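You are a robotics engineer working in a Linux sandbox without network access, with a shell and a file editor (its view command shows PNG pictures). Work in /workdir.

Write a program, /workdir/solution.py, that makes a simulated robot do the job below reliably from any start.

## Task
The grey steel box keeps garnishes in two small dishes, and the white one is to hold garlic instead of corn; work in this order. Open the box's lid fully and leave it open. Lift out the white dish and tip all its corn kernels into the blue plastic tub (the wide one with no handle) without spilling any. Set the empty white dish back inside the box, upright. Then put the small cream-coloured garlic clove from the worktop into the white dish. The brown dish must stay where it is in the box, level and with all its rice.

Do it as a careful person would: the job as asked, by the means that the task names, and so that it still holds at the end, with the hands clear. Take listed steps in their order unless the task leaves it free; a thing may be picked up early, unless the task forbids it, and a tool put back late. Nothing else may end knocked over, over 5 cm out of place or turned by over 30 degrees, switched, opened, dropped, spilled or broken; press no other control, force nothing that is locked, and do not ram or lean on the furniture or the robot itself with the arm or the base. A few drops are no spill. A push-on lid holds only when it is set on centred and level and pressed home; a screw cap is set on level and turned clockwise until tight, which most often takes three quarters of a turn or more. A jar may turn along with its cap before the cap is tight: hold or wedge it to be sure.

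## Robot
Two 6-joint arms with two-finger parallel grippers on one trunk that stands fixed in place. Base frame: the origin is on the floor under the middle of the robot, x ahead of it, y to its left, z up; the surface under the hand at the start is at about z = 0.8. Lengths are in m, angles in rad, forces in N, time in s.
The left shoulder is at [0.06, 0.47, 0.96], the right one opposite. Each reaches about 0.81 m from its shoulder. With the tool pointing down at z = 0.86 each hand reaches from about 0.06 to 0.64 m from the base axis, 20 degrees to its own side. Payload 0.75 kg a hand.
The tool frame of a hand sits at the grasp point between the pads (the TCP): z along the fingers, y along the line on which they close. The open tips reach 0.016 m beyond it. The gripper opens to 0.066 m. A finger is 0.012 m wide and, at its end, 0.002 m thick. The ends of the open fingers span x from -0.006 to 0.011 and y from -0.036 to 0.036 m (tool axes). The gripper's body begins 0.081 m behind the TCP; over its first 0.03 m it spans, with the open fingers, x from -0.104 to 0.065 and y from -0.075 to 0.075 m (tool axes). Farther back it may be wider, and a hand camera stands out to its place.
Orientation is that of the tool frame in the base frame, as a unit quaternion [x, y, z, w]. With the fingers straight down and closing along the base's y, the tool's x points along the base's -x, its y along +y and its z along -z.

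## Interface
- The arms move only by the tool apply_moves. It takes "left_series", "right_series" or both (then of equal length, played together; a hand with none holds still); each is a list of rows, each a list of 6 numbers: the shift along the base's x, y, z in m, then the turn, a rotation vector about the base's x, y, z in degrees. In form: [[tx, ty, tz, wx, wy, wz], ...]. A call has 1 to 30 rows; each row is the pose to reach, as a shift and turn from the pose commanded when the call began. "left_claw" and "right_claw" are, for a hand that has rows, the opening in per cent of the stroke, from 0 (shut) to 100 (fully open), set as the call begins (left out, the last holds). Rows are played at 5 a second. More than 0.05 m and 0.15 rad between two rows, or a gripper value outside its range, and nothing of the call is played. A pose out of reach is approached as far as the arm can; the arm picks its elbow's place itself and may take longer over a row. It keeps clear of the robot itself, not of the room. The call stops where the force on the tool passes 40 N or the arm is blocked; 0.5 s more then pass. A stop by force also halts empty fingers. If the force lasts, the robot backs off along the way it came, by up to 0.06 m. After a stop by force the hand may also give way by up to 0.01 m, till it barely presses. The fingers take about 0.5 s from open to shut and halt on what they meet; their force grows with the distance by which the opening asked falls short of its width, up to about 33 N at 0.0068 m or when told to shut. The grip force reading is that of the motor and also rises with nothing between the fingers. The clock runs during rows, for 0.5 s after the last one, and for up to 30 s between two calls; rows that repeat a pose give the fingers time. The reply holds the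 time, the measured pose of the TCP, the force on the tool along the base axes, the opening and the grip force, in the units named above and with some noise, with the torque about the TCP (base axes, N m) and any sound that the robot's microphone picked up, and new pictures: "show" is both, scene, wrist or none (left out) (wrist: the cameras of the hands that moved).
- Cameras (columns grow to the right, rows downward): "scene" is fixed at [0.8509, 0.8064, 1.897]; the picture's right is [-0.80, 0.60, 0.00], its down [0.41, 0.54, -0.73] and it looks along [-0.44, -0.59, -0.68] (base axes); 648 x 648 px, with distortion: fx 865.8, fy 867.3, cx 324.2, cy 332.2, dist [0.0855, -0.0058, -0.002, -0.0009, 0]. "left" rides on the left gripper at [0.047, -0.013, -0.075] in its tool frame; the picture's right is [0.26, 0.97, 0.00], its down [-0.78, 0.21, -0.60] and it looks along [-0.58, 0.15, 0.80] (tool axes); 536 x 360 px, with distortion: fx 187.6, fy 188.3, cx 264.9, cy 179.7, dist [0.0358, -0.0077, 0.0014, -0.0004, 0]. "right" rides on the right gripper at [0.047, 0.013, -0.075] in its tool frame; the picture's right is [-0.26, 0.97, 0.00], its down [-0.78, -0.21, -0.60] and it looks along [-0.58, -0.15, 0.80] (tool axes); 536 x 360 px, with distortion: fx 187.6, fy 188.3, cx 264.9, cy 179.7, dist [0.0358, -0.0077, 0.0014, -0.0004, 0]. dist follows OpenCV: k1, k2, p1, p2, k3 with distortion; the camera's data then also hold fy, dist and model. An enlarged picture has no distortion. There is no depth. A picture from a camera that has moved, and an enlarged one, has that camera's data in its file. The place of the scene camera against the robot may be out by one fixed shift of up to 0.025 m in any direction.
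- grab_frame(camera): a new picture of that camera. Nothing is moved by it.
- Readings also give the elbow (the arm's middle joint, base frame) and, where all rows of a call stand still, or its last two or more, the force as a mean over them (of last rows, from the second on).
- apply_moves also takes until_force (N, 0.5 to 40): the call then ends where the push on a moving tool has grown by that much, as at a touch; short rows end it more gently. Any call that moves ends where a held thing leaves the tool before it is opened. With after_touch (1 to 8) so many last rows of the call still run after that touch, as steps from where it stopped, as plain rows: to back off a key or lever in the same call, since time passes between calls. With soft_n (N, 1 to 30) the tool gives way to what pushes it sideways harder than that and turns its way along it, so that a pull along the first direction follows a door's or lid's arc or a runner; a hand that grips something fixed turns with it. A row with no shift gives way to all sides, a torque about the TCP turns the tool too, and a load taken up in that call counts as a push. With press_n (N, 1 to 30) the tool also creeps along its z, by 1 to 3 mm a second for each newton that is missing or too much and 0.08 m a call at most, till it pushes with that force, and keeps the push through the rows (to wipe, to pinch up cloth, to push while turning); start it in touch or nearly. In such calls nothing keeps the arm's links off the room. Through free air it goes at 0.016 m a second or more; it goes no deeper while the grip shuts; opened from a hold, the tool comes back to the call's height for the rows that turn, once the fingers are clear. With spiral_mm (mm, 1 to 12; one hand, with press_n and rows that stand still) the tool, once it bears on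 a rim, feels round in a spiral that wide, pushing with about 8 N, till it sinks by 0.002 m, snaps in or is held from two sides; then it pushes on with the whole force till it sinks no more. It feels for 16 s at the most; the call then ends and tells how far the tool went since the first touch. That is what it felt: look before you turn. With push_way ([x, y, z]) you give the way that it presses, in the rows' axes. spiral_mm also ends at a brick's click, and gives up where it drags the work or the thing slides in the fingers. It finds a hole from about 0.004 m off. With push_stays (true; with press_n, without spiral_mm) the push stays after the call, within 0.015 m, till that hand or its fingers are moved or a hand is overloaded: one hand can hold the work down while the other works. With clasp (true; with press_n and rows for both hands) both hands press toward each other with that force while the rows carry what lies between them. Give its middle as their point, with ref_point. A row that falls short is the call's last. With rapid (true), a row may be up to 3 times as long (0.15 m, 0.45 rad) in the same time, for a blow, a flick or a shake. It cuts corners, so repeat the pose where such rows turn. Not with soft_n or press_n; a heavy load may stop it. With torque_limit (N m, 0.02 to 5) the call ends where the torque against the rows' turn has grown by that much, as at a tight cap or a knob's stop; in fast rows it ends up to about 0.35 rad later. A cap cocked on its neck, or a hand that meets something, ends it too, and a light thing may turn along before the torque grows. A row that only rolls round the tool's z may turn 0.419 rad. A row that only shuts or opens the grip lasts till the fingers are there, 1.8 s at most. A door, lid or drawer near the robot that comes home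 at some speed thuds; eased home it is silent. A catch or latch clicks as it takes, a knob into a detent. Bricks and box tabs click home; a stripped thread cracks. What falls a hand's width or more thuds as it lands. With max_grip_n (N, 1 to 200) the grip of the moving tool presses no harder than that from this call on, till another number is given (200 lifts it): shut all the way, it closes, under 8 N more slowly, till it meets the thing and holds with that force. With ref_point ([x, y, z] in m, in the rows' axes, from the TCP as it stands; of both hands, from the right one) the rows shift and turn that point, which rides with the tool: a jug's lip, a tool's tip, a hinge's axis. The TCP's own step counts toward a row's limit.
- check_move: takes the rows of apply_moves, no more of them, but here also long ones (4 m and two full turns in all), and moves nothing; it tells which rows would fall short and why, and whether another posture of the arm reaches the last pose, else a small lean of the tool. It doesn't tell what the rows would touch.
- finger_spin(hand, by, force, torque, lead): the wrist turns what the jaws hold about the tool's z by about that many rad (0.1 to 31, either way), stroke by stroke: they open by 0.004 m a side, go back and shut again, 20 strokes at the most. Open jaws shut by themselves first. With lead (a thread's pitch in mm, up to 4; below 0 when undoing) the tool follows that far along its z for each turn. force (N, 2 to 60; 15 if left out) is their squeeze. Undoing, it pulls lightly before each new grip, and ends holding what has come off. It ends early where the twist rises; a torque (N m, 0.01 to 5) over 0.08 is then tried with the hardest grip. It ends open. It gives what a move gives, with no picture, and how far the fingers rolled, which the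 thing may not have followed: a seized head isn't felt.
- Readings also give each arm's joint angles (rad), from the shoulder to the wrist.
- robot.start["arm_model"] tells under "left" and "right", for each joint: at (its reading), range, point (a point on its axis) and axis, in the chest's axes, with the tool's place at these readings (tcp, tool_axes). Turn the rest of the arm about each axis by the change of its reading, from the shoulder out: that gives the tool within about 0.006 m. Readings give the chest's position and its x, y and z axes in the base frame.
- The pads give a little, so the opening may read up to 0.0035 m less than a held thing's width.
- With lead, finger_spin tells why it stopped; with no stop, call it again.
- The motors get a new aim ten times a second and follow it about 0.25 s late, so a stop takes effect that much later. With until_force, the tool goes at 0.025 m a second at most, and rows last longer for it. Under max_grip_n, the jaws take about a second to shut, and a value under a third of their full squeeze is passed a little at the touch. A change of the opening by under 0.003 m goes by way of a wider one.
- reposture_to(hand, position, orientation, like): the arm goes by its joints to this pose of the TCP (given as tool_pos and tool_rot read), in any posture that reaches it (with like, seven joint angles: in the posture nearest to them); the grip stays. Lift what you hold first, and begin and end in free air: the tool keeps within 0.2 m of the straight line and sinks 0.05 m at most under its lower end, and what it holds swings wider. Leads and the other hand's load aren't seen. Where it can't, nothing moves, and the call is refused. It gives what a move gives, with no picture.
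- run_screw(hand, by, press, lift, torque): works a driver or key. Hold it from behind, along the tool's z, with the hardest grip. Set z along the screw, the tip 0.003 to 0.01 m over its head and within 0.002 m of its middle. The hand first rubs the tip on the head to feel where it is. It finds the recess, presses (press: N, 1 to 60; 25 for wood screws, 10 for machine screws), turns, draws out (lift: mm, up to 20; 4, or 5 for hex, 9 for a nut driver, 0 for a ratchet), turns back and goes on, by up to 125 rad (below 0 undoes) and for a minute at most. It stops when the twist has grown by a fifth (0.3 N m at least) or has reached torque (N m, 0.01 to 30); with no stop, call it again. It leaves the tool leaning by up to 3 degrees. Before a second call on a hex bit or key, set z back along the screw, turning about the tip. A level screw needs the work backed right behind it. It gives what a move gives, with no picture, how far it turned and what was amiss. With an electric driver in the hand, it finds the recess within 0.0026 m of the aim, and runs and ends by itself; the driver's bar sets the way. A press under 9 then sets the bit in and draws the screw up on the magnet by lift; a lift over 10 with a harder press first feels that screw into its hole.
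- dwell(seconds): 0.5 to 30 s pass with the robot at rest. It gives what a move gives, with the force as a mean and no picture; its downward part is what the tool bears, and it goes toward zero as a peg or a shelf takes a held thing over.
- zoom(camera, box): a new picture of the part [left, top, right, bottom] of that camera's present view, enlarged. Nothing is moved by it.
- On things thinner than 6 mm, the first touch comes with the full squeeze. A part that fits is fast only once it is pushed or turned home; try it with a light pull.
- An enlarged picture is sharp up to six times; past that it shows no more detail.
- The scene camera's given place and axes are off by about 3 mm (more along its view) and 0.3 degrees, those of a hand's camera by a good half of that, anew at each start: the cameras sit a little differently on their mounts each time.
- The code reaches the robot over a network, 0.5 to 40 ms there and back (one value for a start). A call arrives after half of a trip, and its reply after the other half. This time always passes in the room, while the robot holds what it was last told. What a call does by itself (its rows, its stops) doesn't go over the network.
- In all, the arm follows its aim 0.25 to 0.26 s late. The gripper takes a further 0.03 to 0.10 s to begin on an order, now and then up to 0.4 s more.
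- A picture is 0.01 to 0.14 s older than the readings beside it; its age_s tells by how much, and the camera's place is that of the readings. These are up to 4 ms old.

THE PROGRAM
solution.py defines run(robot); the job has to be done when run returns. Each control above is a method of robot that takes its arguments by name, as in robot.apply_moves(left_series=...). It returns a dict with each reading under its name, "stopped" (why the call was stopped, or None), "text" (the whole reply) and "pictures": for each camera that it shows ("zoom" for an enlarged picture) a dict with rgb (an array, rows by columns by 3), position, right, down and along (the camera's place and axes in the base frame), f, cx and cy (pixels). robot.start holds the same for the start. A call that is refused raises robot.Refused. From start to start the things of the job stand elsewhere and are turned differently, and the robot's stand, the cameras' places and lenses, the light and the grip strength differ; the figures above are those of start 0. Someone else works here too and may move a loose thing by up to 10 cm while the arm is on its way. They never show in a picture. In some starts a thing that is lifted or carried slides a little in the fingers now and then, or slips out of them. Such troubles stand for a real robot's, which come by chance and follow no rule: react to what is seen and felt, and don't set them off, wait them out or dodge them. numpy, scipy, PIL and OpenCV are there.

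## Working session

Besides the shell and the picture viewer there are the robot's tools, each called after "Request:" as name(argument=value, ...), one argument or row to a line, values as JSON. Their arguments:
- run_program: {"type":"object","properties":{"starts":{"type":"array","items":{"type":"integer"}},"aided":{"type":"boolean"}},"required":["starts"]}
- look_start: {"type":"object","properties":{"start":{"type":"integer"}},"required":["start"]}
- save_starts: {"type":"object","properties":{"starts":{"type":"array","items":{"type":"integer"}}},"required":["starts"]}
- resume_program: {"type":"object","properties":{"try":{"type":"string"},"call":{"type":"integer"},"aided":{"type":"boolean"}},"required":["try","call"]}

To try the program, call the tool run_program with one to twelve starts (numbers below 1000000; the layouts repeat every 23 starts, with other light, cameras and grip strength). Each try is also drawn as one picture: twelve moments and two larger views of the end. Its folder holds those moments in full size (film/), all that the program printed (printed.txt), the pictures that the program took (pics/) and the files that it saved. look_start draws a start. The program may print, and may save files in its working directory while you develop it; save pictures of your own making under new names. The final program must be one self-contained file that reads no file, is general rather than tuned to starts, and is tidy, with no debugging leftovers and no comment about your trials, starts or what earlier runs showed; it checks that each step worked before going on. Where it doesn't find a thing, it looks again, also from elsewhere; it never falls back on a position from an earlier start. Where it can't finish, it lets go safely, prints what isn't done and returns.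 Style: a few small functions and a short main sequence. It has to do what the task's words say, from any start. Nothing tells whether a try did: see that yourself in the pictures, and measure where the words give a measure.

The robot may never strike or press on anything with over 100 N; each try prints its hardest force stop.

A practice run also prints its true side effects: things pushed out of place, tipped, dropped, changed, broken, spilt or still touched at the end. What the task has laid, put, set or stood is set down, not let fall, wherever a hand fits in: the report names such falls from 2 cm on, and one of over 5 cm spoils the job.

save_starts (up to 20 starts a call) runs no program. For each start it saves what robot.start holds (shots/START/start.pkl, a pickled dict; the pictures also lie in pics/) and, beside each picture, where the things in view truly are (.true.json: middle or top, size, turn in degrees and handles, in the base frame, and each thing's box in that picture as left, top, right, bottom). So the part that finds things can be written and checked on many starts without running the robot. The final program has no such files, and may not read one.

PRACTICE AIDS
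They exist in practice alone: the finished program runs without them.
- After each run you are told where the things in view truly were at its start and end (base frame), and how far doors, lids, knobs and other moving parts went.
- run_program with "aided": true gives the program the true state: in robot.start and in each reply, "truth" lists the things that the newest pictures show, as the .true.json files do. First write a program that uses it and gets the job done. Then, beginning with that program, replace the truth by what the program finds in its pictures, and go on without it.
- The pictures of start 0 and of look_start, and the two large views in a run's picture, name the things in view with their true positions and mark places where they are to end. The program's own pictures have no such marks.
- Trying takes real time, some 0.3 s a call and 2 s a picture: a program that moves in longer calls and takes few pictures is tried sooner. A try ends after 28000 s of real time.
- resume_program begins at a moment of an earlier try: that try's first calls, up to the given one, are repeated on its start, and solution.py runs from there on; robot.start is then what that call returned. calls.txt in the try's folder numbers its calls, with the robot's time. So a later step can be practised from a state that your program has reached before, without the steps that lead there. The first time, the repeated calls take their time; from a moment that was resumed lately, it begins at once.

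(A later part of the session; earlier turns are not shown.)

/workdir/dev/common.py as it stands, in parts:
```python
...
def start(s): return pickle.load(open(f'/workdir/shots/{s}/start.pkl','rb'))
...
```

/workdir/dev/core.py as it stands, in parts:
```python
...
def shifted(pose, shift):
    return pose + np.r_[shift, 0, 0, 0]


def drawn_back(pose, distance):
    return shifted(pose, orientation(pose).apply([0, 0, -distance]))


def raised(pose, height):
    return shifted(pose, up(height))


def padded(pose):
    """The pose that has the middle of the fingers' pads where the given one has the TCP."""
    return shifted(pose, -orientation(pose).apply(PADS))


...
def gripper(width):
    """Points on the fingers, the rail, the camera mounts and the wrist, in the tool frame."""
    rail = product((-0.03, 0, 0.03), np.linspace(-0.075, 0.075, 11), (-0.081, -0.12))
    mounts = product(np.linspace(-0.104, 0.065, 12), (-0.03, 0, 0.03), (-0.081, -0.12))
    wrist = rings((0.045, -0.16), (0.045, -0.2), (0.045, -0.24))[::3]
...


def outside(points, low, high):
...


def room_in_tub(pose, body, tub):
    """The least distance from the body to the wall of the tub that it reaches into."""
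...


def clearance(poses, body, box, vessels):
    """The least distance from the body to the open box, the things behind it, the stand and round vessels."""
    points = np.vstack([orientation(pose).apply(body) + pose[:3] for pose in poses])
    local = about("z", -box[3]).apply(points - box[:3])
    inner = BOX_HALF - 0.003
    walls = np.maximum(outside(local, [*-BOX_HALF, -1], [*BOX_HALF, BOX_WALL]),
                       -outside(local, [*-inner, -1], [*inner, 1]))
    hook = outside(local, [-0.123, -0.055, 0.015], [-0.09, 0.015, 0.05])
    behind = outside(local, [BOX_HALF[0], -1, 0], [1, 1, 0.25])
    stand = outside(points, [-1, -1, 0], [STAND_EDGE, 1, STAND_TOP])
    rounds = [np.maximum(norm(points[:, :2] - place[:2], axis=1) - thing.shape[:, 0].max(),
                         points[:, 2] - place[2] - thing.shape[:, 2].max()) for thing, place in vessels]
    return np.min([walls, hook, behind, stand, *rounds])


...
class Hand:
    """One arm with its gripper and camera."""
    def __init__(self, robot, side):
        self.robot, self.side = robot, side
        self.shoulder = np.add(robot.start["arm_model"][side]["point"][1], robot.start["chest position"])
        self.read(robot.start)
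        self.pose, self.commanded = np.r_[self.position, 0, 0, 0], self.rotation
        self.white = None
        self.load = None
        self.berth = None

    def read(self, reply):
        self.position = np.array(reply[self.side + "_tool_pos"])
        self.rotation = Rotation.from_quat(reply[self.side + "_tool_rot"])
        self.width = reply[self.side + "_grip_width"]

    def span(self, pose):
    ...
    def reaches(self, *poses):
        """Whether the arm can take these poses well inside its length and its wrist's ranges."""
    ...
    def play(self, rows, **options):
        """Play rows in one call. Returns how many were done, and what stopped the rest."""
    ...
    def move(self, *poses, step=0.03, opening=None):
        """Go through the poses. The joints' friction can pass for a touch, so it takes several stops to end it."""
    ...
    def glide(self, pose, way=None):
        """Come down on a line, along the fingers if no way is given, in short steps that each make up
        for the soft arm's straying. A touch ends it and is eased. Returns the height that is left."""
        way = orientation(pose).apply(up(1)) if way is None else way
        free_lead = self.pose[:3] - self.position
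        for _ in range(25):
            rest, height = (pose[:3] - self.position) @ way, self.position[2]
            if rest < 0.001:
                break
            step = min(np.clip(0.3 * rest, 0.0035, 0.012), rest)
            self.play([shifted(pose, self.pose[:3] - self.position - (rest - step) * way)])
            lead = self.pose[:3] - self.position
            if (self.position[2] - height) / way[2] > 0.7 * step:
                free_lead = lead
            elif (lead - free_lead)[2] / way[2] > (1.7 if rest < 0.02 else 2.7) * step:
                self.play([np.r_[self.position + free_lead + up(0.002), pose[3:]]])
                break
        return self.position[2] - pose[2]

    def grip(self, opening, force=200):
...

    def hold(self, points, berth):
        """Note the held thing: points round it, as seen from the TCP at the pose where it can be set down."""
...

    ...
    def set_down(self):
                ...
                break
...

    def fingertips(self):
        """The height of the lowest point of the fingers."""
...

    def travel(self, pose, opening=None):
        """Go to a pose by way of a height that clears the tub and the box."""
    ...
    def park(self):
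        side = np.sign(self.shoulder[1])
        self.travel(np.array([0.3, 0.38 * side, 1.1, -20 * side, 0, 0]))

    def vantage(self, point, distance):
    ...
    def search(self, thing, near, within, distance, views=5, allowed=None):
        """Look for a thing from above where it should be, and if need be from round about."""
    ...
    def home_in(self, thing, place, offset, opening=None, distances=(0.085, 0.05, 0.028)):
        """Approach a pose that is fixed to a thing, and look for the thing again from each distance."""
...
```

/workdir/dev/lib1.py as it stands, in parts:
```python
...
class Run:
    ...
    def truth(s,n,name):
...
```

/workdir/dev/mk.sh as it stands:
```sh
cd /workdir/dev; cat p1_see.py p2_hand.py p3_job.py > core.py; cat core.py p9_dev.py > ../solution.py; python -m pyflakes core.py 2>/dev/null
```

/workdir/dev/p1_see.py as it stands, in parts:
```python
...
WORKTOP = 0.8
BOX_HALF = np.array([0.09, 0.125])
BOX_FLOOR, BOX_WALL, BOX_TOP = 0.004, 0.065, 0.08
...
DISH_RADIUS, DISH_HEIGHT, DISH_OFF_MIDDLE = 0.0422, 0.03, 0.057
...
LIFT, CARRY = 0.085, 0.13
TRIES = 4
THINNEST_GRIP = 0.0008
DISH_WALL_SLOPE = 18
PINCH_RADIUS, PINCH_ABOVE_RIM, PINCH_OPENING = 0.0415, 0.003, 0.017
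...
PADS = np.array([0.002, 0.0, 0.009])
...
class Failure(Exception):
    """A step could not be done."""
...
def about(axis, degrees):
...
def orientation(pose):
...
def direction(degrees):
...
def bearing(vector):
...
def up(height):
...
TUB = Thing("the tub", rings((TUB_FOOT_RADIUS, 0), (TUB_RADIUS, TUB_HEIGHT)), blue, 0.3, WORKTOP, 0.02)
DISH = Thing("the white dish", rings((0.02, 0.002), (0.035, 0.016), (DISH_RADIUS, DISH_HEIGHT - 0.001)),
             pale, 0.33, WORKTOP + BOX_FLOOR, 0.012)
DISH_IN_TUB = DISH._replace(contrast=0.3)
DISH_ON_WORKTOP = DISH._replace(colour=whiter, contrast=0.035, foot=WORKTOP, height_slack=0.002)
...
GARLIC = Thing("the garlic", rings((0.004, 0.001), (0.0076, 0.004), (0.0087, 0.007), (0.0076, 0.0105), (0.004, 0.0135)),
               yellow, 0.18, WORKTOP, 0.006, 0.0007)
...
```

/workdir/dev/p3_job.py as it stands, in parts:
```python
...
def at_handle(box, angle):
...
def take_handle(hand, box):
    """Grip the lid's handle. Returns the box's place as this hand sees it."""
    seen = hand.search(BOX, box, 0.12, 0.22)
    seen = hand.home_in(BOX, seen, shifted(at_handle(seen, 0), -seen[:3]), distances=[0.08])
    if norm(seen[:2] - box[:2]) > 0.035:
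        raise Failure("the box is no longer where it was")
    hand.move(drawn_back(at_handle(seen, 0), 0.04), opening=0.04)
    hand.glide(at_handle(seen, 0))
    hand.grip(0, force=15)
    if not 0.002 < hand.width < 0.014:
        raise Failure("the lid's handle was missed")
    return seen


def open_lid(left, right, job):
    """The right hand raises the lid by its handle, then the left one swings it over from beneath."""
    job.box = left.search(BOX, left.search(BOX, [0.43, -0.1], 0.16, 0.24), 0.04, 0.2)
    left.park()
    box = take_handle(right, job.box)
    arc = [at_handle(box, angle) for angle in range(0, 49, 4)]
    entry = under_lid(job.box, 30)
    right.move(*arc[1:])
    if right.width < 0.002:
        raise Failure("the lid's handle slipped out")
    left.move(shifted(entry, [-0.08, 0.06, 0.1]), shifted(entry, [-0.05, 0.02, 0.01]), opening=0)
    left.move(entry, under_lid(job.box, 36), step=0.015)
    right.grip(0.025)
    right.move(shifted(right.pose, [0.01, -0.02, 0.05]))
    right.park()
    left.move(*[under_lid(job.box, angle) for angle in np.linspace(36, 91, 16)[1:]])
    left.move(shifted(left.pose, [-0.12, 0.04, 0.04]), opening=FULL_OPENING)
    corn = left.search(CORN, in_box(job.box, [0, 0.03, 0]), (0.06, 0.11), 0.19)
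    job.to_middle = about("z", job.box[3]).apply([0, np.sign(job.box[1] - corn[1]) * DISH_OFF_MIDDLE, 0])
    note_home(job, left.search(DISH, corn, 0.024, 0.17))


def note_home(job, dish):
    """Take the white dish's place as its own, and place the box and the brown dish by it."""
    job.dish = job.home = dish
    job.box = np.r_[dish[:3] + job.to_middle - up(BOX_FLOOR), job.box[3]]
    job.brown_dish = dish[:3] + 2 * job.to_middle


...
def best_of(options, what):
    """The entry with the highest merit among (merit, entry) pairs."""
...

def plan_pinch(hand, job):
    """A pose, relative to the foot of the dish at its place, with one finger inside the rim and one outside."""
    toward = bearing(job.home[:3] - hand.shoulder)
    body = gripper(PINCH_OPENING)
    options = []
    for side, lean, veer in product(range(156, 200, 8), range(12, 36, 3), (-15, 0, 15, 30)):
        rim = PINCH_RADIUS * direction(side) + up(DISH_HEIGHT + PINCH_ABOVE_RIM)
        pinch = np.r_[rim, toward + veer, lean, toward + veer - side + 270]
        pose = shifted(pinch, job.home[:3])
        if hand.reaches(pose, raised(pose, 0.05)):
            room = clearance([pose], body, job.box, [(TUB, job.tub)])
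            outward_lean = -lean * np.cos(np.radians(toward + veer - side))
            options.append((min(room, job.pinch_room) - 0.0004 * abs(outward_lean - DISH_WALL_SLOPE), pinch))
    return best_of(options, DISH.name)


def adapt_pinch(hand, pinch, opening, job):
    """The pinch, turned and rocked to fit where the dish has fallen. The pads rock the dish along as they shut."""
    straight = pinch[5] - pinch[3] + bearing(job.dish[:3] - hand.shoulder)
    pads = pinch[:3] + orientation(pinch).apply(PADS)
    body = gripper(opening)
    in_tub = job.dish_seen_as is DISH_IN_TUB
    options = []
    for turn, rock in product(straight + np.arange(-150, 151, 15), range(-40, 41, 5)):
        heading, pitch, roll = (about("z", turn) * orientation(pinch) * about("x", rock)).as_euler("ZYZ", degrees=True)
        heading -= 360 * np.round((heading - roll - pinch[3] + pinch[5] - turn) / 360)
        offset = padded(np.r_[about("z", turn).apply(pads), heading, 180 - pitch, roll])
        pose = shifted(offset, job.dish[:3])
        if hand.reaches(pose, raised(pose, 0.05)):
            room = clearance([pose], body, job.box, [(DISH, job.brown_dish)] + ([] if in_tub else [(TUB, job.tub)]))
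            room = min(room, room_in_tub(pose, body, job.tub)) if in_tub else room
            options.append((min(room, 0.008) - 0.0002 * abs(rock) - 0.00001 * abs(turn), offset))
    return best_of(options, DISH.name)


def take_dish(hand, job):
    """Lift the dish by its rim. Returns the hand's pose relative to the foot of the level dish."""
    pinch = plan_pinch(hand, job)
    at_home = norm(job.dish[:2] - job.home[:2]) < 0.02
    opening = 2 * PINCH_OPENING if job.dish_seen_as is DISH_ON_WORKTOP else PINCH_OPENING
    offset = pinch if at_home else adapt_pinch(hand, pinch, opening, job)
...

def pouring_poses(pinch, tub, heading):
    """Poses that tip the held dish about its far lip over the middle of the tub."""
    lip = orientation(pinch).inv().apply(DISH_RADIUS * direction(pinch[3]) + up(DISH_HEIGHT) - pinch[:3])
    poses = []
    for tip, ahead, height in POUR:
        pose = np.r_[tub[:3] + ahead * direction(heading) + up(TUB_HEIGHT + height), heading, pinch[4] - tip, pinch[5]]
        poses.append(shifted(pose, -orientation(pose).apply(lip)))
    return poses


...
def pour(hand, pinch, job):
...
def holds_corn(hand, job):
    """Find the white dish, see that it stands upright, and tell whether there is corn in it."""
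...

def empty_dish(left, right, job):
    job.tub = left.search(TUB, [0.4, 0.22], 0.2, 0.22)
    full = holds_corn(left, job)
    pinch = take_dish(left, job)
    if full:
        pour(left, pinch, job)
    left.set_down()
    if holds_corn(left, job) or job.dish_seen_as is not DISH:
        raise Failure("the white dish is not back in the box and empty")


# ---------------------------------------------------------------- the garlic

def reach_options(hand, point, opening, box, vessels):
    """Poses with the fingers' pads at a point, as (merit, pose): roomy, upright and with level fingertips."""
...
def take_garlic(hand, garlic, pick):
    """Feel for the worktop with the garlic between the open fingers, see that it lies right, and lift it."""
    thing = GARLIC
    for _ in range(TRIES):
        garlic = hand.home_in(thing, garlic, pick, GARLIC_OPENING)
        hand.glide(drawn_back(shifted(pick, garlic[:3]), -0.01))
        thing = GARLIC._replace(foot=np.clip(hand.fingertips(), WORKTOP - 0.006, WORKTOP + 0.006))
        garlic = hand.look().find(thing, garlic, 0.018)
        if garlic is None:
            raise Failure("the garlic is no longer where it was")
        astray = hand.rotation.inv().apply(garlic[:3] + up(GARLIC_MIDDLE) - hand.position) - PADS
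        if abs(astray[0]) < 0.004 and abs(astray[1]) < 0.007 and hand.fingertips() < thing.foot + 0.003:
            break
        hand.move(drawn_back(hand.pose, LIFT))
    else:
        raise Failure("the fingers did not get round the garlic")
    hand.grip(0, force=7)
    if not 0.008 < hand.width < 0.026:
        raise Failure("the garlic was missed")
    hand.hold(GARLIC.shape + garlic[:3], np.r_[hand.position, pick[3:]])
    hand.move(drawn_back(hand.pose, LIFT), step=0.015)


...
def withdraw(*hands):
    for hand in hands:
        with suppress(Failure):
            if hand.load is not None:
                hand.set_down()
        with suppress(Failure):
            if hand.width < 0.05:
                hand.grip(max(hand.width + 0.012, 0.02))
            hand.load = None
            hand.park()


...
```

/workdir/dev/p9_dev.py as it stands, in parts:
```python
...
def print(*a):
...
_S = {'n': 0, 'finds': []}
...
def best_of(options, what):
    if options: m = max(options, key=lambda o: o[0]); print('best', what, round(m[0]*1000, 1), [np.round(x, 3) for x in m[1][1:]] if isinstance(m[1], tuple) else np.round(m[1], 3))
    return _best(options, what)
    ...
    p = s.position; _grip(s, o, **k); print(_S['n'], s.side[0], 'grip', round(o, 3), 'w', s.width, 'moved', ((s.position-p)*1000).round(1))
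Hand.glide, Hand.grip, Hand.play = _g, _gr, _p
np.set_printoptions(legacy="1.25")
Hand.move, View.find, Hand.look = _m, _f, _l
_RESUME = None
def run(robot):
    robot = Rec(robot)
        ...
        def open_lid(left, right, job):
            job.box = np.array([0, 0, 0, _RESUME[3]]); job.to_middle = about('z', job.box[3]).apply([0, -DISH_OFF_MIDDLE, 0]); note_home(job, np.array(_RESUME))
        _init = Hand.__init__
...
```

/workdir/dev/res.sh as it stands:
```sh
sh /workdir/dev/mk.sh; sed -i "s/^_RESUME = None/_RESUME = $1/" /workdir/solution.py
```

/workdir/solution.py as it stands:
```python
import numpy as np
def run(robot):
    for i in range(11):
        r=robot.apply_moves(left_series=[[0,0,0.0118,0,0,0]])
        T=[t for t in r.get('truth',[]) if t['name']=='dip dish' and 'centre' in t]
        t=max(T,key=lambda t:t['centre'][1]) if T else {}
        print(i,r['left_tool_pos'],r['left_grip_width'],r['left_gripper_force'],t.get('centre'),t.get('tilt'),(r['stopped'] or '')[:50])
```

```bash
cd /workdir/dev; cp core.py core_029.py; python - <<'E'
import re
def sub(f,a,b):
    s=open(f).read(); assert s.count(a)==1,(f,a,s.count(a)); open(f,'w').write(s.replace(a,b))
H='p2_hand.py';J='p3_job.py';S='p1_see.py'
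sub(H,'''    inner = BOX_HALF - 0.003
    walls = np.maximum(outside(local, [*-BOX_HALF, -1], [*BOX_HALF, BOX_WALL]),
                       -outside(local, [*-inner, -1], [*inner, 1]))
''','''    beyond = outside(local[:, :2], -BOX_HALF, BOX_HALF)
    walls = max((np.maximum(one_side, local[:, 2] - BOX_WALL) for one_side in (beyond, -beyond - 0.003)), key=np.min)
''')
sub(H,'''        self.read(robot.start)
''','''        self.outward = np.sign(self.shoulder[1])
        self.read(robot.start)
''')
sub(H,'''        self.width = reply[self.side + "_grip_width"]
''','''        self.width, self.squeeze = reply[self.side + "_grip_width"], reply[self.side + "_gripper_force"]
''')
sub(H,'''            self.play([shifted(pose, self.pose[:3] - self.position - (rest - step) * way)])
            lead = self.pose[:3] - self.position
            if (self.position[2] - height) / way[2] > 0.7 * step:
                free_lead = lead
            elif (lead - free_lead)[2] / way[2] > (1.7 if rest < 0.02 else 2.7) * step:
                self.play([np.r_[self.position + free_lead + up(0.002), pose[3:]]])
                break
        return self.position[2] - pose[2]
''','''            _, stopped = self.play([shifted(pose, self.pose[:3] - self.position - (rest - step) * way)])
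            lead = self.pose[:3] - self.position
            if not stopped and (self.position[2] - height) / way[2] > 0.7 * step:
                free_lead = lead
            elif stopped or (lead - free_lead)[2] / way[2] > (1.7 if rest < 0.02 else 2.7) * step:
                self.play([np.r_[self.position + free_lead + up(0.002), pose[3:]]])
                break
        return self.position[2] - pose[2]

    def lift_off(self):
        """Creep up from a touch until the fingers are just clear of it."""
        clear = self.position + up(0.0022)
        for _ in range(8):
            self.play([shifted(self.pose, clear - self.position)])
            if self.position[2] > clear[2] - 0.0017:
                return
''')
sub(H,'''        side = np.sign(self.shoulder[1])
        self.travel(np.array([0.3, 0.38 * side, 1.1, -20 * side, 0, 0]))
''','''        self.travel(np.array([0.3, 0.38 * self.outward, 1.1, -20 * self.outward, 0, 0]))
''')
sub(J,'''Returns the box's place as this hand sees it."""''','''Returns the box's place as this grip gives it."""''')
sub(J,'''        raise Failure("the lid's handle was missed")
    return seen
''','''        raise Failure("the lid's handle was missed")
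    return seen + np.r_[hand.position - at_handle(seen, 0)[:3], 0]
''')
sub(J,'''    job.to_middle = about("z", job.box[3]).apply([0, np.sign(job.box[1] - corn[1]) * DISH_OFF_MIDDLE, 0])
    note_home(job, left.search(DISH, corn, 0.024, 0.17))


def note_home(job, dish):
    """Take the white dish's place as its own, and place the box and the brown dish by it."""
    job.dish = job.home = dish
    job.box = np.r_[dish[:3] + job.to_middle - up(BOX_FLOOR), job.box[3]]
    job.brown_dish = dish[:3] + 2 * job.to_middle
''','''    note_home(job, left.search(DISH, corn, 0.024, 0.15))


def note_home(job, dish):
    """Take the white dish's place as its own, and place the box and the brown dish by it."""
    to_middle = about("z", job.box[3]).apply([0, np.sign(job.box[1] - dish[1]) * DISH_OFF_MIDDLE, 0])
    job.home = dish
    job.box = np.r_[dish[:3] + to_middle - up(BOX_FLOOR), job.box[3]]
    job.brown_dish = dish[:3] + 2 * to_middle
''')
s=open(J).read()
a=s.index('def plan_pinch');b=s.index('def pouring_poses')
s=s[:a]+'''def plan_pinch(hand, job):
    """A pose, relative to the foot of the dish at its place, with one finger inside the rim and one outside."""
    toward = bearing(job.home[:3] - hand.shoulder)
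    body = gripper(PINCH_OPENING)
    options = []
    for aside, lean, veer in product(range(-24, 20, 8), range(12, 36, 3), (-15, 0, 15, 30)):
        side, heading = 180 + hand.outward * aside, toward + hand.outward * veer
        rim = PINCH_RADIUS * direction(side) + up(DISH_HEIGHT + PINCH_ABOVE_RIM)
        pinch = np.r_[rim, heading, lean, heading + hand.outward * (90 - aside)]
        pose = shifted(pinch, job.home[:3])
        if hand.reaches(pose, raised(pose, 0.05)):
            room = clearance([pose], body, job.box, [(TUB, job.tub)])
            wall_slope = -lean * np.cos(np.radians(heading - side))
            options.append((min(room, job.pinch_room) - 0.0004 * abs(wall_slope - DISH_WALL_SLOPE), pinch))
    return best_of(options, DISH.name)


def adapted_pinches(hand, pinch, opening, job):
    """The pinch, turned and rocked to fit where the dish has fallen, as (merit, pose). The pads rock the dish along."""
    straight = pinch[5] - pinch[3] + bearing(job.dish[:3] - hand.shoulder)
    pads = pinch[:3] + orientation(pinch).apply(PADS)
    body = gripper(opening)
    in_tub = job.dish_seen_as is DISH_IN_TUB
    for turn, rock in product(straight + np.arange(-150, 151, 15), range(-40, 41, 5)):
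        heading, pitch, roll = (about("z", turn) * orientation(pinch) * about("x", rock)).as_euler("ZYZ", degrees=True)
        heading -= 360 * np.round((heading - roll - pinch[3] + pinch[5] - turn) / 360)
        offset = padded(np.r_[about("z", turn).apply(pads), heading, 180 - pitch, roll])
        pose = shifted(offset, job.dish[:3])
        if hand.reaches(pose, raised(pose, 0.05)):
            room = clearance([pose], body, job.box, [(DISH, job.brown_dish)] + ([] if in_tub else [(TUB, job.tub)]))
            room = min(room, room_in_tub(pose, body, job.tub)) if in_tub else room
            if room > -0.002:
                yield min(room, 0.008) - 0.0002 * abs(rock) - 0.00001 * abs(turn), offset


def plan_dish(left, right, job):
    """The hand for the dish, its pinch at the dish's own place, its pinch where the dish is, and its opening."""
    if norm(job.dish[:2] - job.home[:2]) < 0.009:
        pinch = plan_pinch(left, job)
        return left, pinch, pinch, PINCH_OPENING
    opening = 2 * PINCH_OPENING if job.dish_seen_as is DISH_ON_WORKTOP else PINCH_OPENING
    options = []
    for hand, bonus in ((left, 0.003), (right, 0)):
        pinch = plan_pinch(hand, job)
        options += [(merit + bonus, (hand, pinch, offset, opening))
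                    for merit, offset in adapted_pinches(hand, pinch, opening, job)]
    return best_of(options, DISH.name)


def take_dish(hand, pinch, offset, opening, job):
    """Lift the dish by its rim."""
    seen = hand.home_in(job.dish_seen_as, job.dish, offset, opening)
    if hand.glide(shifted(offset, seen[:3])) > 0.005:
        job.pinch_room += 0.005
        raise Failure("the fingers did not get down to the dish")
    hand.grip(0)
    if not THINNEST_GRIP < hand.width < 0.014:
        raise Failure("the dish's rim was missed")
    home = (job.home + seen - job.dish)[:3]
    hand.hold(DISH.shape * [1.15, 1.15, 1] + home, shifted(pinch, home))
    hand.move(raised(hand.pose, CARRY), step=0.012)


'''+s[b:]
open(J,'w').write(s)
sub(J,'''def empty_dish(left, right, job):
    job.tub = left.search(TUB, [0.4, 0.22], 0.2, 0.22)
    full = holds_corn(left, job)
    pinch = take_dish(left, job)
    if full:
        pour(left, pinch, job)
    left.set_down()
''','''def empty_dish(left, right, job):
    """The left hand pours. The right one only puts back a dish that has fallen where the left one has no room."""
    job.tub = left.search(TUB, [0.4, 0.22], 0.2, 0.22)
    full = holds_corn(left, job)
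    hand, pinch, offset, opening = plan_dish(left, right, job)
    if hand is right:
        left.park()
    take_dish(hand, pinch, offset, opening, job)
    if full and hand is left:
        pour(hand, pinch, job)
    hand.set_down()
    if hand is right:
        right.park()
''')
sub(J,'''        hand.glide(drawn_back(shifted(pick, garlic[:3]), -0.01))
        thing = GARLIC._replace(foot=np.clip(hand.fingertips(), WORKTOP - 0.006, WORKTOP + 0.006))
''','''        hand.glide(raised(shifted(pick, garlic[:3]), -0.01), way=up(-1))
        thing = GARLIC._replace(foot=np.clip(hand.fingertips(), WORKTOP - 0.006, WORKTOP + 0.006))
        hand.lift_off()
''')
sub(J,"hand.fingertips() < thing.foot + 0.003","hand.fingertips() < thing.foot + 0.0045")
sub(J,'''            if hand.width < 0.05:
                hand.grip(max(hand.width + 0.012, 0.02))
''','''            if hand.squeeze > 3 and THINNEST_GRIP < hand.width < 0.05:
                hand.grip(max(hand.width + 0.012, 0.02))
''')
sub(S,"TRIES = 4","TRIES = 5")
D='p9_dev.py'
sub(D,"job.box = np.array([0, 0, 0, _RESUME[3]]); job.to_middle = about('z', job.box[3]).apply([0, -DISH_OFF_MIDDLE, 0]); note_home","job.box = np.array([0, -1, 0, _RESUME[3]]); note_home")
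sub(D,"[np.round(x, 3) for x in m[1][1:]] if","[m[1][0].side]+[np.round(x, 3) for x in m[1][1:]] if")
sub(D,"Hand.glide, Hand.grip, Hand.play = _g, _gr, _p","""Hand.glide, Hand.grip, Hand.play = _g, _gr, _p
_lift = Hand.lift_off
def _lo(s):
    p, n = s.position, _S['n']; _lift(s); print(_S['n'], s.side[0], 'lift_off', _S['n']-n, ((s.position-p)*1000).round(1))
Hand.lift_off = _lo""")
E
sh mk.sh; cat > t9.py <<'E'
from lib1 import *
import sys,builtins,time
class Fake:
    def __init__(s,st): s.start=st
seen=set()
for s in range(23):
    T=truth(s);L=Hand(Fake(start(s)),'left');R=Hand(Fake(start(s)),'right')
    g=lambda n:np.r_[T[n]['centre'][:2],.8,0]
    key=tuple(g('cash box').round(2))
    job=SimpleNamespace(pinch_room=.011,box=g('cash box'),tub=g('plastic tub'));note_home(job,job.box+[0,.057,.004,0])
    if key in seen: continue
    seen.add(key);print(s,key[:2],'home pinches',plan_pinch(L,job)[3:].round(),end=' ')
    try: print(plan_pinch(R,job)[3:].round())
    except Failure as e: print(e)
    for d in ((-.012,0),(-.025,.005),(-.044,0),(-.044,.022),(-.044,-.025),(0,.022),(.02,.022),(.044,.022),(.044,0),(0,-.028)):
        job.dish=job.home+[*d,0,0];job.dish_seen_as=DISH;t=time.time()
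        try:
            h,p,o,op=plan_dish(L,R,job);pose=shifted(o,job.dish[:3])
            y=orientation(o).apply([0,0,1])@direction(bearing(o))
            print('   ',d,h.side,'side %.0f'%(bearing(o)%360),o[3:].round(),'slope %.0f'%-np.degrees(np.arcsin(y)),'room %.1f'%(1e3*clearance([pose],gripper(op),job.box,[(TUB,job.tub),(DISH,job.brown_dish)])),'%.1fs'%(time.time()-t))
        except Failure as e: print('   ',d,e)
E
python t9.py
```

```text
0 (np.float64(0.43), np.float64(-0.12)) home pinches [-70.  18.  28.] [ 63.  15. -35.]
    (-0.012, 0) left side 169 [-89.  16.  12.] slope 3 room 5.6 1.0s
    (-0.025, 0.005) right side 245 [120.  15. -35.] slope 9 room 17.5 1.0s
    (-0.044, 0) right side 261 [136.  15. -35.] slope 9 room 17.4 1.1s
    (-0.044, 0.022) right side 263 [137.  15. -35.] slope 9 room 21.8 1.1s
    (-0.044, -0.025) right side 260 [134.  15. -35.] slope 9 room 7.7 1.1s
    (0, 0.022) left side 186 [-72.  16.  12.] slope 3 room 10.2 1.1s
    (0.02, 0.022) left side 187 [-55.  18.  28.] slope 8 room 10.5 1.0s
    (0.044, 0.022) left side 189 [-41.  21.  40.] slope 13 room 11.3 1.0s
    (0.044, 0) left side 173 [-47.  24.  48.] slope 18 room 14.3 1.0s
    (0, -0.028) left side 168 [-61.  21.  40.] slope 13 room 8.7 1.0s
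2 (np.float64(0.48), np.float64(-0.12)) home pinches [-67.  24.  31.] [ 59.  15. -39.]
    (-0.012, 0) right side 225 [ 96.  15. -39.] slope 9 room 10.7 0.9s
    (-0.025, 0.005) right side 241 [112.  15. -39.] slope 9 room 13.6 0.8s
    (-0.044, 0) right side 257 [128.  15. -39.] slope 9 room 14.0 0.9s
    (-0.044, 0.022) right side 259 [130.  15. -39.] slope 9 room 16.0 0.9s
    (-0.044, -0.025) right side 255 [127.  15. -39.] slope 9 room 9.3 1.0s
    (0, 0.022) left side 189 [-61.  22.  21.] slope 7 room 6.2 0.9s
    (0.02, 0.022) left side 191 [-48.  24.  31.] slope 12 room 9.3 0.8s
    (0.044, 0.022) right side 193 [ 64.  15. -39.] slope 9 room 16.3 0.9s
    (0.044, 0) right side 191 [ 62.  15. -39.] slope 9 room 17.4 0.8s
    (0, -0.028) right side 192 [ 63.  15. -39.] slope 9 room 10.6 0.9s
4 (np.float64(0.43), np.float64(-0.07)) home pinches [-68.  12.  38.] [ 66.  15. -40.]
    (-0.012, 0) left side 157 [-129.   10.  -15.] slope -3 room 9.2 1.1s
    (-0.025, 0.005) right side 233 [103.  15. -40.] slope 10 room 7.9 1.1s
    (-0.044, 0) right side 265 [135.  15. -40.] slope 10 room 15.7 1.1s
    (-0.044, 0.022) right side 266 [136.  15. -40.] slope 10 room 25.2 1.1s
    (-0.044, -0.025) left side 93 [-139.   12.   38.] slope 7 room 11.5 1.2s
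    (0, 0.022) left side 219 [-13.  12.  38.] slope 7 room 8.0 1.2s
    (0.02, 0.022) left side 190 [-41.  12.  38.] slope 7 room 15.2 1.2s
    (0.044, 0.022) left side 177 [-55.  12.  38.] slope 7 room 8.9 1.1s
    (0.044, 0) left side 161 [-71.  12.  38.] slope 7 room 10.1 1.0s
    (0, -0.028) left side 171 [-61.  12.  38.] slope 7 room 11.4 1.1s
10 (np.float64(0.43), np.float64(-0.17)) home pinches [-58.  27.  40.] [ 59.  15. -39.]
    (-0.012, 0) right side 225 [ 96.  15. -39.] slope 9 room 10.7 1.0s
    (-0.025, 0.005) right side 241 [112.  15. -39.] slope 9 room 13.7 0.9s
    (-0.044, 0) right side 258 [129.  15. -39.] slope 9 room 14.4 0.9s
    (-0.044, 0.022) right side 259 [130.  15. -39.] slope 9 room 16.7 1.0s
    (-0.044, -0.025) right side 256 [126.  15. -39.] slope 9 room 9.3 1.0s
    (0, 0.022) right side 181 [ 52.  15. -39.] slope 9 room 9.1 1.0s
    (0.02, 0.022) right side 194 [ 65.  15. -39.] slope 9 room 23.4 0.9s
    (0.044, 0.022) right side 192 [ 63.  15. -39.] slope 9 room 16.6 1.0s
    (0.044, 0) right side 191 [ 62.  15. -39.] slope 9 room 17.8 0.9s
    (0, -0.028) right side 192 [ 63.  15. -39.] slope 9 room 10.6 1.0s
20 (np.float64(0.43), np.float64(-0.02)) home pinches [-64.  15.  42.] [ 69.  15. -37.]
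    (-0.012, 0) left side 250 [ 3. 12. 24.] slope 5 room 16.3 1.0s
    (-0.025, 0.005) left side 264 [17. 12. 24.] slope 5 room 17.2 1.2s
    (-0.044, 0) left side 277 [ 6. 11.  0.] slope -0 room 13.3 1.3s
    (-0.044, 0.022) left side 278 [32. 12. 24.] slope 5 room 13.7 1.1s
    (-0.044, -0.025) left side 95 [-133.   15.   42.] slope 10 room 8.9 1.1s
    (0, 0.022) left side 177 [-51.  15.  42.] slope 10 room 8.0 1.1s
    (0.02, 0.022) left side 179 [-50.  15.  42.] slope 10 room 10.0 1.0s
    (0.044, 0.022) left side 180 [-48.  15.  42.] slope 10 room 10.6 1.0s
    (0.044, 0) left side 164 [-65.  15.  42.] slope 10 room 10.3 0.9s
    (0, -0.028) left side 159 [-70.  15.  42.] slope 10 room 10.2 1.0s
```

```bash
cd /workdir/dev; grep "see 3[0-9] l the white" ../runs/029_start113/mylog.txt | cut -c1-120; grep "see 3[0-9] l the white" ../runs/029_start112/mylog.txt | cut -c1-120; sh res.sh "[0.4825,-0.0655,0.806,-1.0]"
```

```text
  see 32 l the white dish [ 0.4784 -0.0651  0.8065  0.5301] vs truth [-4.6 -0.1  2.5] [0.0, -0.13, -0.75]
  see 36 l the white dish [ 0.4778 -0.0671  0.8068 -1.1626] vs truth [-5.2 -2.1  2.8] [0.0, -0.04, -0.66]
  see 39 l the white dish [ 0.4789 -0.0642  0.8041 -3.1154] vs truth [-4.1  0.8  0.1] [0.0, -0.08, -0.67]
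  see 32 l the white dish [ 0.4436  0.0301  0.8101 -0.1932] vs truth [-1.4 -1.9  6.1] [0.0, -0.08, -0.66]
  see 36 l the white dish [ 0.4432  0.0295  0.8094 -0.0704] vs truth [-1.8 -2.5  5.4] [0.0, -0.1, -0.7]
  see 39 l the white dish [ 0.443   0.0332  0.8077 -1.9513] vs truth [-2.   1.2  3.7] [0.0, -0.16, -0.76]
```

Request:
resume_program(
  try="029_start113",
  call=62,
  aided=true,
)

```text
start 113: the program ran to its end; ended at 380 s after 226 calls; force stops 0; side effects: none; picture: runs/031_start113/film.png
truly, at the start (base frame, m): cash box lid middle [0.479, -0.12, 0.873], turned to -0.0 degrees (shut 0.0, open 100.0); plastic tub middle [0.423, 0.224, 0.845], turned -40.0 degrees; garlic clove middle [0.319, 0.033, 0.807], turned 32.0 degrees; cash box hook middle [0.381, -0.131, 0.834], turned to 80.0 degrees (shut 0.0, open 80.0); cash box middle [0.48, -0.12, 0.832], turned -90.0 degrees; press lever middle [0.7, -0.1, 0.997], turned to 115.0 degrees (shut -14.0, open 115.0)
truly, at the end (base frame, m): cash box lid middle [0.594, -0.12, 0.953], turned to 100.0 degrees (shut 0.0, open 100.0); dip dish middle [0.453, -0.057, 0.819], turned 84.0 degrees; plastic tub middle [0.423, 0.224, 0.845], turned -40.0 degrees; cash box top [0.481, -0.121, 0.804], turned -89.0 degrees; garlic clove middle [0.319, 0.033, 0.807], turned 32.0 degrees; dip dish middle [0.482, -0.181, 0.819], turned -89.0 degrees; cash box hook middle [0.382, -0.133, 0.834], turned to 80.0 degrees (shut 0.0, open 80.0); cash box middle [0.481, -0.121, 0.832], turned -89.0 degrees
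truly, parts that move: cash box lid turns from 0 (shut) to 100 (open) degrees: -0 at the start, -0 to 100 on the way, 100 at the end; cash box hook turns from 0 (shut) to 80 (open) degrees: 80 at the start, 80 to 80 on the way, 80 at the end; press lever turns from -14 (shut) to 115 (open) degrees: 115 at the start, 115 to 115 on the way, 115 at the end; press plate turns from 0 (shut) to 105 (open) degrees: 105 at the start, 105 to 105 on the way, 105 at the end; kitchen scale tare button slides from 0 (shut) to 2 (open) mm: -0 at the start, -0 to -0 on the way, -0 at the end
Trouble: the white dish is not back in the box and empty
Trouble: the white dish is not back in the box and empty
Trouble: what the left hand held slipped out
Trouble: the white dish is not back in the box and empty
Trouble: what the left hand held slipped out
Not done: empty the white dish into the tub; put the garlic into the white dish
```

```bash
cd /workdir/dev
sed -e 's/  */ /g; s/\[ /[/g; s/ \]/]/g; s/the //; s/vs truth/e/; s/0\.\([0-9]\)/.\1/g' ../runs/031_start113/mylog.txt | cut -c1-170 | head -90; python tr.py '031_start113' 'dip dish' | cut -c1-2500
```

```text
1 l t96 to [.3 .38 1.1] [-20. 0. 0.] err [5.3 -5.5 2.4] F [12. -6. 5.] w .0001 
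3 r t104 to [.3 -.38 1.1] [20. 0. 0.] err [.8 1. .3] F [4. 2. 5.] w .0246 
4 l t106 to [.4 .22 1.11] [-36. 0. -36.] err [1.1 -.9 2.8] F [-16. 13. -13.] w .0001 
5 l grip .066 w .0656 moved [.2 0. .4]
 see 6 l tub [.4271 .2262 .794 1.0766] e [4.1 2.2 -6.] [.0, .75, .01]
7 l t112 to [.4432 -.0157 .9689] [-52. 25. -52.] err [-.6 .2 -1.8] F [-16. 21. -4.] w .0656 
 see 8 l white dish [.4424 -.0652 .8065 -2.823] e [4.4 -1.2 2.5] [.0, -.37, -.82]
yellow 2091
best white dish 5.6 [-.041 .006 .033 -66.727 27. 31.273]
best white dish 7.0 [-.041 -.006 .033 58.753 15. -39.247]
best white dish 7.3 ['right', array([-.041, -.006, .033, 58.753, 15. , -39.247]), array([-.01 , -.04 , .033, 127.381, 15. , -39.247]), .017]
10 l t118 to [.3 .38 1.1] [-20. 0. 0.] err [6.4 -7.3 2.6] F [11. -6. 6.] w .0656 
12 r t124 to [.4462 -.1231 .9216] [127. 15. -39.] err [-.3 -.5 2.7] F [4. 3. 7.] w .017 
 see 13 r white dish [.4406 -.0666 .8084 -3.7616] e [2.6 -2.6 4.4] [.0, -.2, -.89]
19 r glide [.4388 -.1172 .8897] err [.3 .1 .2] w .017 [[1,-1,-1 -1,-1,1 0,-1,-2 1,-1,0 1,1,-1 0,0,0]]
 see 20 r white dish [.4404 -.0666 .808 -3.0565] e [2.4 -2.6 4.] [.0, -.19, -.89]
25 r glide [.4352 -.1127 .868] err [.3 0. .4] w .017 [[-1,1,0 0,0,-1 1,0,2 0,0,-1 0,0,0]]
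 see 26 r white dish [.4404 -.0662 .8075 -2.8129] e [2.4 -2.2 3.5] [.0, -.12, -.85]
32 r glide [.4308 -.1065 .8405] err [-.4 -.3 .3] w .017 [[0,0,1 1,-1,1 0,0,0 0,1,0 0,0,0 0,0,0]]
33 r grip 0 w .0033 moved [-.9 1.9 .2]
34 r t143 to [.4297 -.1047 .9688] [127. 15. -39.] err [-1.1 -2.5 -27.4] F [-2. -1. -10.] w .002 
35 r t146 to [.4394 -.0722 .92] [59. 15. -39.] err [-.3 -1.2 -3.4] F [6. 5. 5.] w .002 
47 r glide [.4394 -.0722 .837] err [-1. -.3 6.5] w .0027 [[0,0,4 0,0,0 1,1,-2 -1,-1,0 0,0,0 0,1,0 0,0,0 1,1,2 0,1,2 0,1,1 0,1,2 -1,-4,-8]]
48 r grip .017 w .0174 moved [.4 -.2 .4]
49 r t159 to [.428 -.0884 .9267] [59. 15. -39.] err [-1.9 -1.7 -24.1] F [5. 6. -6.] w .0174 
50 r t163 to [.3 -.38 1.1] [20. 0. 0.] err [3. 5.4 -1.5] F [11. 5. 4.] w .0174 
51 l t167 to [.4432 -.0157 .9689] [-52. 25. -52.] err [4.3 0. -2.4] F [-3. 6. 2.] w .0656 
 see 52 l white dish [.4724 -.0709 .8049 .9241] e [-5.6 .1 .9] [.0, -.25, -.82]
yellow 2063
Trouble: white dish is not back in the box and empty
54 l t171 to [.3 .38 1.1] [-20. 0. 0.] err [4.4 -7.4 1.9] F [11. -6. 6.] w .0656 
55 r t172 to [.3 -.38 1.1] [20. 0. 0.] err [1.7 4.6 -1.7] F [7. 3. 0.] w .0174 
56 l t175 to [.4 .22 1.11] [-36. 0. -36.] err [.5 -.3 3.2] F [-16. 13. -13.] w .0656 
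 see 57 l tub [.4276 .2249 .7939 .2358] e [4.6 .9 -6.1] [.0, .75, .01]
58 l t179 to [.4432 -.0157 .9689] [-52. 25. -52.] err [.8 3.1 2.] F [-16. 22. -5.] w .0656 
 see 59 l white dish [.4723 -.0705 .8043 -1.3024] e [-5.7 .5 .3] [.0, -.28, -.84]
yellow 2077
best white dish 5.6 [-.041 .006 .033 -66.727 27. 31.273]
best white dish 7.0 [-.041 -.006 .033 58.753 15. -39.247]
best white dish 7.6 ['right', array([-.041, -.006, .033, 58.753, 15. , -39.247]), array([-.03 , -.029, .033, 94.854, 15. , -39.247]), .017]
61 l t184 to [.3 .38 1.1] [-20. 0. 0.] err [4.1 -5.7 2.7] F [11. -7. 6.] w .0656 
62 r t189 to [.4443 -.1213 .9194] [95. 15. -39.] err [2.5 -1.5 1.3] F [5. 3. 6.] w .0174 
 see 63 r white dish [.476 -.0753 .8232 -3.5143] e [-2. -4.3 19.2] [.0, -.12, -.7]
67 r glide [.4473 -.1171 .9045] err [-1.1 -.3 -.8] w .0174 [[-1,0,0 0,-1,-1 -1,0,-2 -1,0,-1]]
 see 68 r white dish [.4771 -.0754 .8205 -3.5333] e [-.9 -4.4 16.5] [.0, -.21, -.78]
75 r glide [.4479 -.1115 .8805] err [1.8 3.5 4.4] w .0174 [[-1,-1,-1 0,-1,-1 0,0,0 -1,1,0 1,1,2 2,2,2 -2,-3,-3]]
 see 76 r white dish [.4773 -.0744 .8136 -1.0638] e [-.7 -3.4 9.6] [.0, -.14, -.74]
84 r glide [.4475 -.1033 .8466] err [.2 .4 .8] w .0174 [[4,3,5 -2,-2,-4 -2,-4,-1 0,1,0 0,0,2 2,1,2 1,0,0 0,0,1]]
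85 r grip 0 w .0039 moved [-.5 .6 .3]
86 r t210 to [.448 -.0999 .9771] [95. 15. -39.] err [-2.7 -1.2 -29.3] F [-2. -1. -10.] w .0034 
87 r t212 to [.4464 -.0752 .9283] [59. 15. -39.] err [-.1 -1.6 -8.4] F [9. 8. 4.] w .0034 
100 r glide [.4464 -.0752 .8453] err [-2.3 2.1 .2] w .0038 [[0,0,6 0,0,3 1,0,0 0,1,-1 0,1,0 -1,-1,0 0,-1,1 1,1,1 0,0,2 0,0,-1 1,1,3 -1,2,1 -2,2,0]]
101 r grip .017 w .0168 moved [0. 0. .1]
102 r t226 to [.436 -.0978 .9207] [59. 15. -39.] err [-2.8 -.6 -21.5] F [10. 11. -4.] w .0168 
103 r t229 to [.3 -.38 1.1] [20. 0. 0.] err [2.9 4.4 -1.6] F [13. 5. 6.] w .0168 
104 l t233 to [.4432 -.0157 .9689] [-52. 25. -52.] err [2. 1.4 -1.9] F [-17. 24. -7.] w .0656 
 see 105 l white dish [.4793 -.0722 .8047 -.6541] e [-4.7 2.8 .7] [.0, -.22, -.82]
yellow 2018
Trouble: white dish is not back in the box and empty
107 l t238 to [.3 .38 1.1] [-20. 0. 0.] err [4.9 -6. .6] F [10. -5. 5.] w .0656 
108 r t239 to [.3 -.38 1.1] [20. 0. 0.] err [1. 3.4 -2.3] F [8. 4. 3.] w .0168 
109 l t242 to [.4 .22 1.11] [-36. 0. -36.] err [-.9 -.7 3.] F [-14. 12. -13.] w .0656 
 see 110 l tub [.4274 .226 .7939 -.5909] e [4.4 2. -6.1] [.0, .75, .01]
111 l t245 to [.4432 -.0157 .9689] [-52. 25. -52.] err [1.5 .1 -2.1] F [-16. 22. -4.] w .0656 
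 see 112 l white dish [.4789 -.0729 .8051 .4751] e [-5.1 2.1 1.1] [.0, -.26, -.85]
yellow 2003
best white dish 5.6 [-.041 .006 .033 -66.727 27. 31.273]
114 l t250 to [.4225 -.0316 .9138] [-67. 27. 31.] err [-.7 -1.6 -6.7] F [7. -12. 3.] w .0171 
 see 115 l white dish [.4801 -.0725 .8032 .8027] e [-3.9 2.5 -.8] [.0, -.31, -.89]
122 l glide [.43 -.0459 .8808] err [.2 -.4 0.] w .0171 [[-2,1,5 -1,1,0 0,0,0 1,1,1 1,1,-1 1,1,0 0,0,0]]
 see 123 l white dish [.4811 -.0742 .8048 1.1868] e [-2.9 .8 .8] [.0, -.4, -.96]
128 l glide [.4349 -.0567 .8627] err [.7 -.9 .1] w .0171 [[0,-1,1 -1,0,0 -1,0,0 0,0,-1 1,-1,0]]
 see 129 l white dish [.4822 -.0751 .8055 -1.3051] e [-1.8 -.1 1.5] [.0, -.34, -.92]
135 l glide [.4411 -.0693 .8385] err [.4 -.6 -.1] w .0171 [[0,1,0 1,1,0 1,-1,0 0,-1,1 -1,1,-1 0,-1,0]]
136 l grip 0 w .0023 moved [.3 -.6 1.1]
137 l t270 to [.4422 -.0709 .9706] [-67. 27. 31.] err [-5. 4.6 -27.] F [22. -29. 1.] w .0 
best tub 22.2 -122.312
138 l t271 to [.3979 .2457 .9533] [-122. 12. 31.] err [37.5 -309.8 -1.9] F [8. -12. 4.] w .0 stopped in row 1 (left hand): held thing left the tool; the commanded pose is
Trouble: what left hand held slipped out
139 l t275 to [.3 .38 1.1] [-20. 0. 0.] err [4. -2. 9.2] F [8. -5. 2.] w .0 
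140 r t276 to [.3 -.38 1.1] [20. 0. 0.] err [-.8 2.8 -.7] F [-3. -0. -3.] w .0168 
141 l t278 to [.4 .22 1.11] [-36. 0. -36.] err [2.5 1.3 12.4] F [-16. 12. -13.] w .0 
142 l grip .066 w .066 moved [.1 .1 .2]
 see 143 l tub [.4282 .2265 .7942 .4842] e [5.2 2.5 -5.8] [.0, .75, .01]
144 l t284 to [.4432 -.0157 .9689] [-52. 25. -52.] err [.3 2.4 6.5] F [-17. 20. -6.] w .066 
 see 145 l white dish [.4498 -.0609 .805 -2.4248] e [-.2 .1 1.] [.0, -.27, -.78]
yellow 1883
best white dish 5.6 [-.041 .006 .033 -66.727 27. 31.273]
best white dish 7.0 [-.041 -.006 .033 58.753 15. -39.247]
best white dish 7.5 ['right', array([-.041, -.006, .033, 58.753, 15. , -39.247]), array([-.02 , -.036, .033, 112.137, 15. , -39.247]), .017]
031_start113 dip dish 6:[438,-64,819,0] 33:[441,-68,819,0] 34:[439,-72,912,10] 35:[478,-72,890,7] 36:[479,-71,882,7] 37:[478,-71,870,7] 38:[479,-70,856,7] 39:[478,-71,845,7] 40:[478,-71,834,7] 41:[479,-70,828,7] 42:[478,-70,822,7] 45:[479,-69,820,3] 48:[478,-71,819,0] 85:[478,-75,819,1] 86:[474,-77,911,11] 87:[486,-74,885,9] 88:[487,-73,880,8] 89:[486,-73,871,8] 90:[487,-72,859,8] 91:[486,-72,845,9] 92:[486,-71,834,9] 93:[485,-73,826,9] 94:[486,-73,822,9] 95:[488,-72,821,6] 97:[488,-73,819,0] 99:[488,-72,821,6] 101:[490,-72,819,0] 102:[484,-75,819,0] 137:[450,-61,819,0] 170:[451,-65,819,0] 171:[448,-69,914,11] 172:[481,-71,888,8] 173:[482,-71,882,7] 174:[483,-71,870,7] 175:[483,-72,857,7] 176:[483,-71,846,7] 177:[483,-72,835,7] 178:[483,-71,828,7] 179:[483,-70,823,7] 182:[483,-70,820,4] 184:[482,-70,819,1] 223:[453,-57,819,0]
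```

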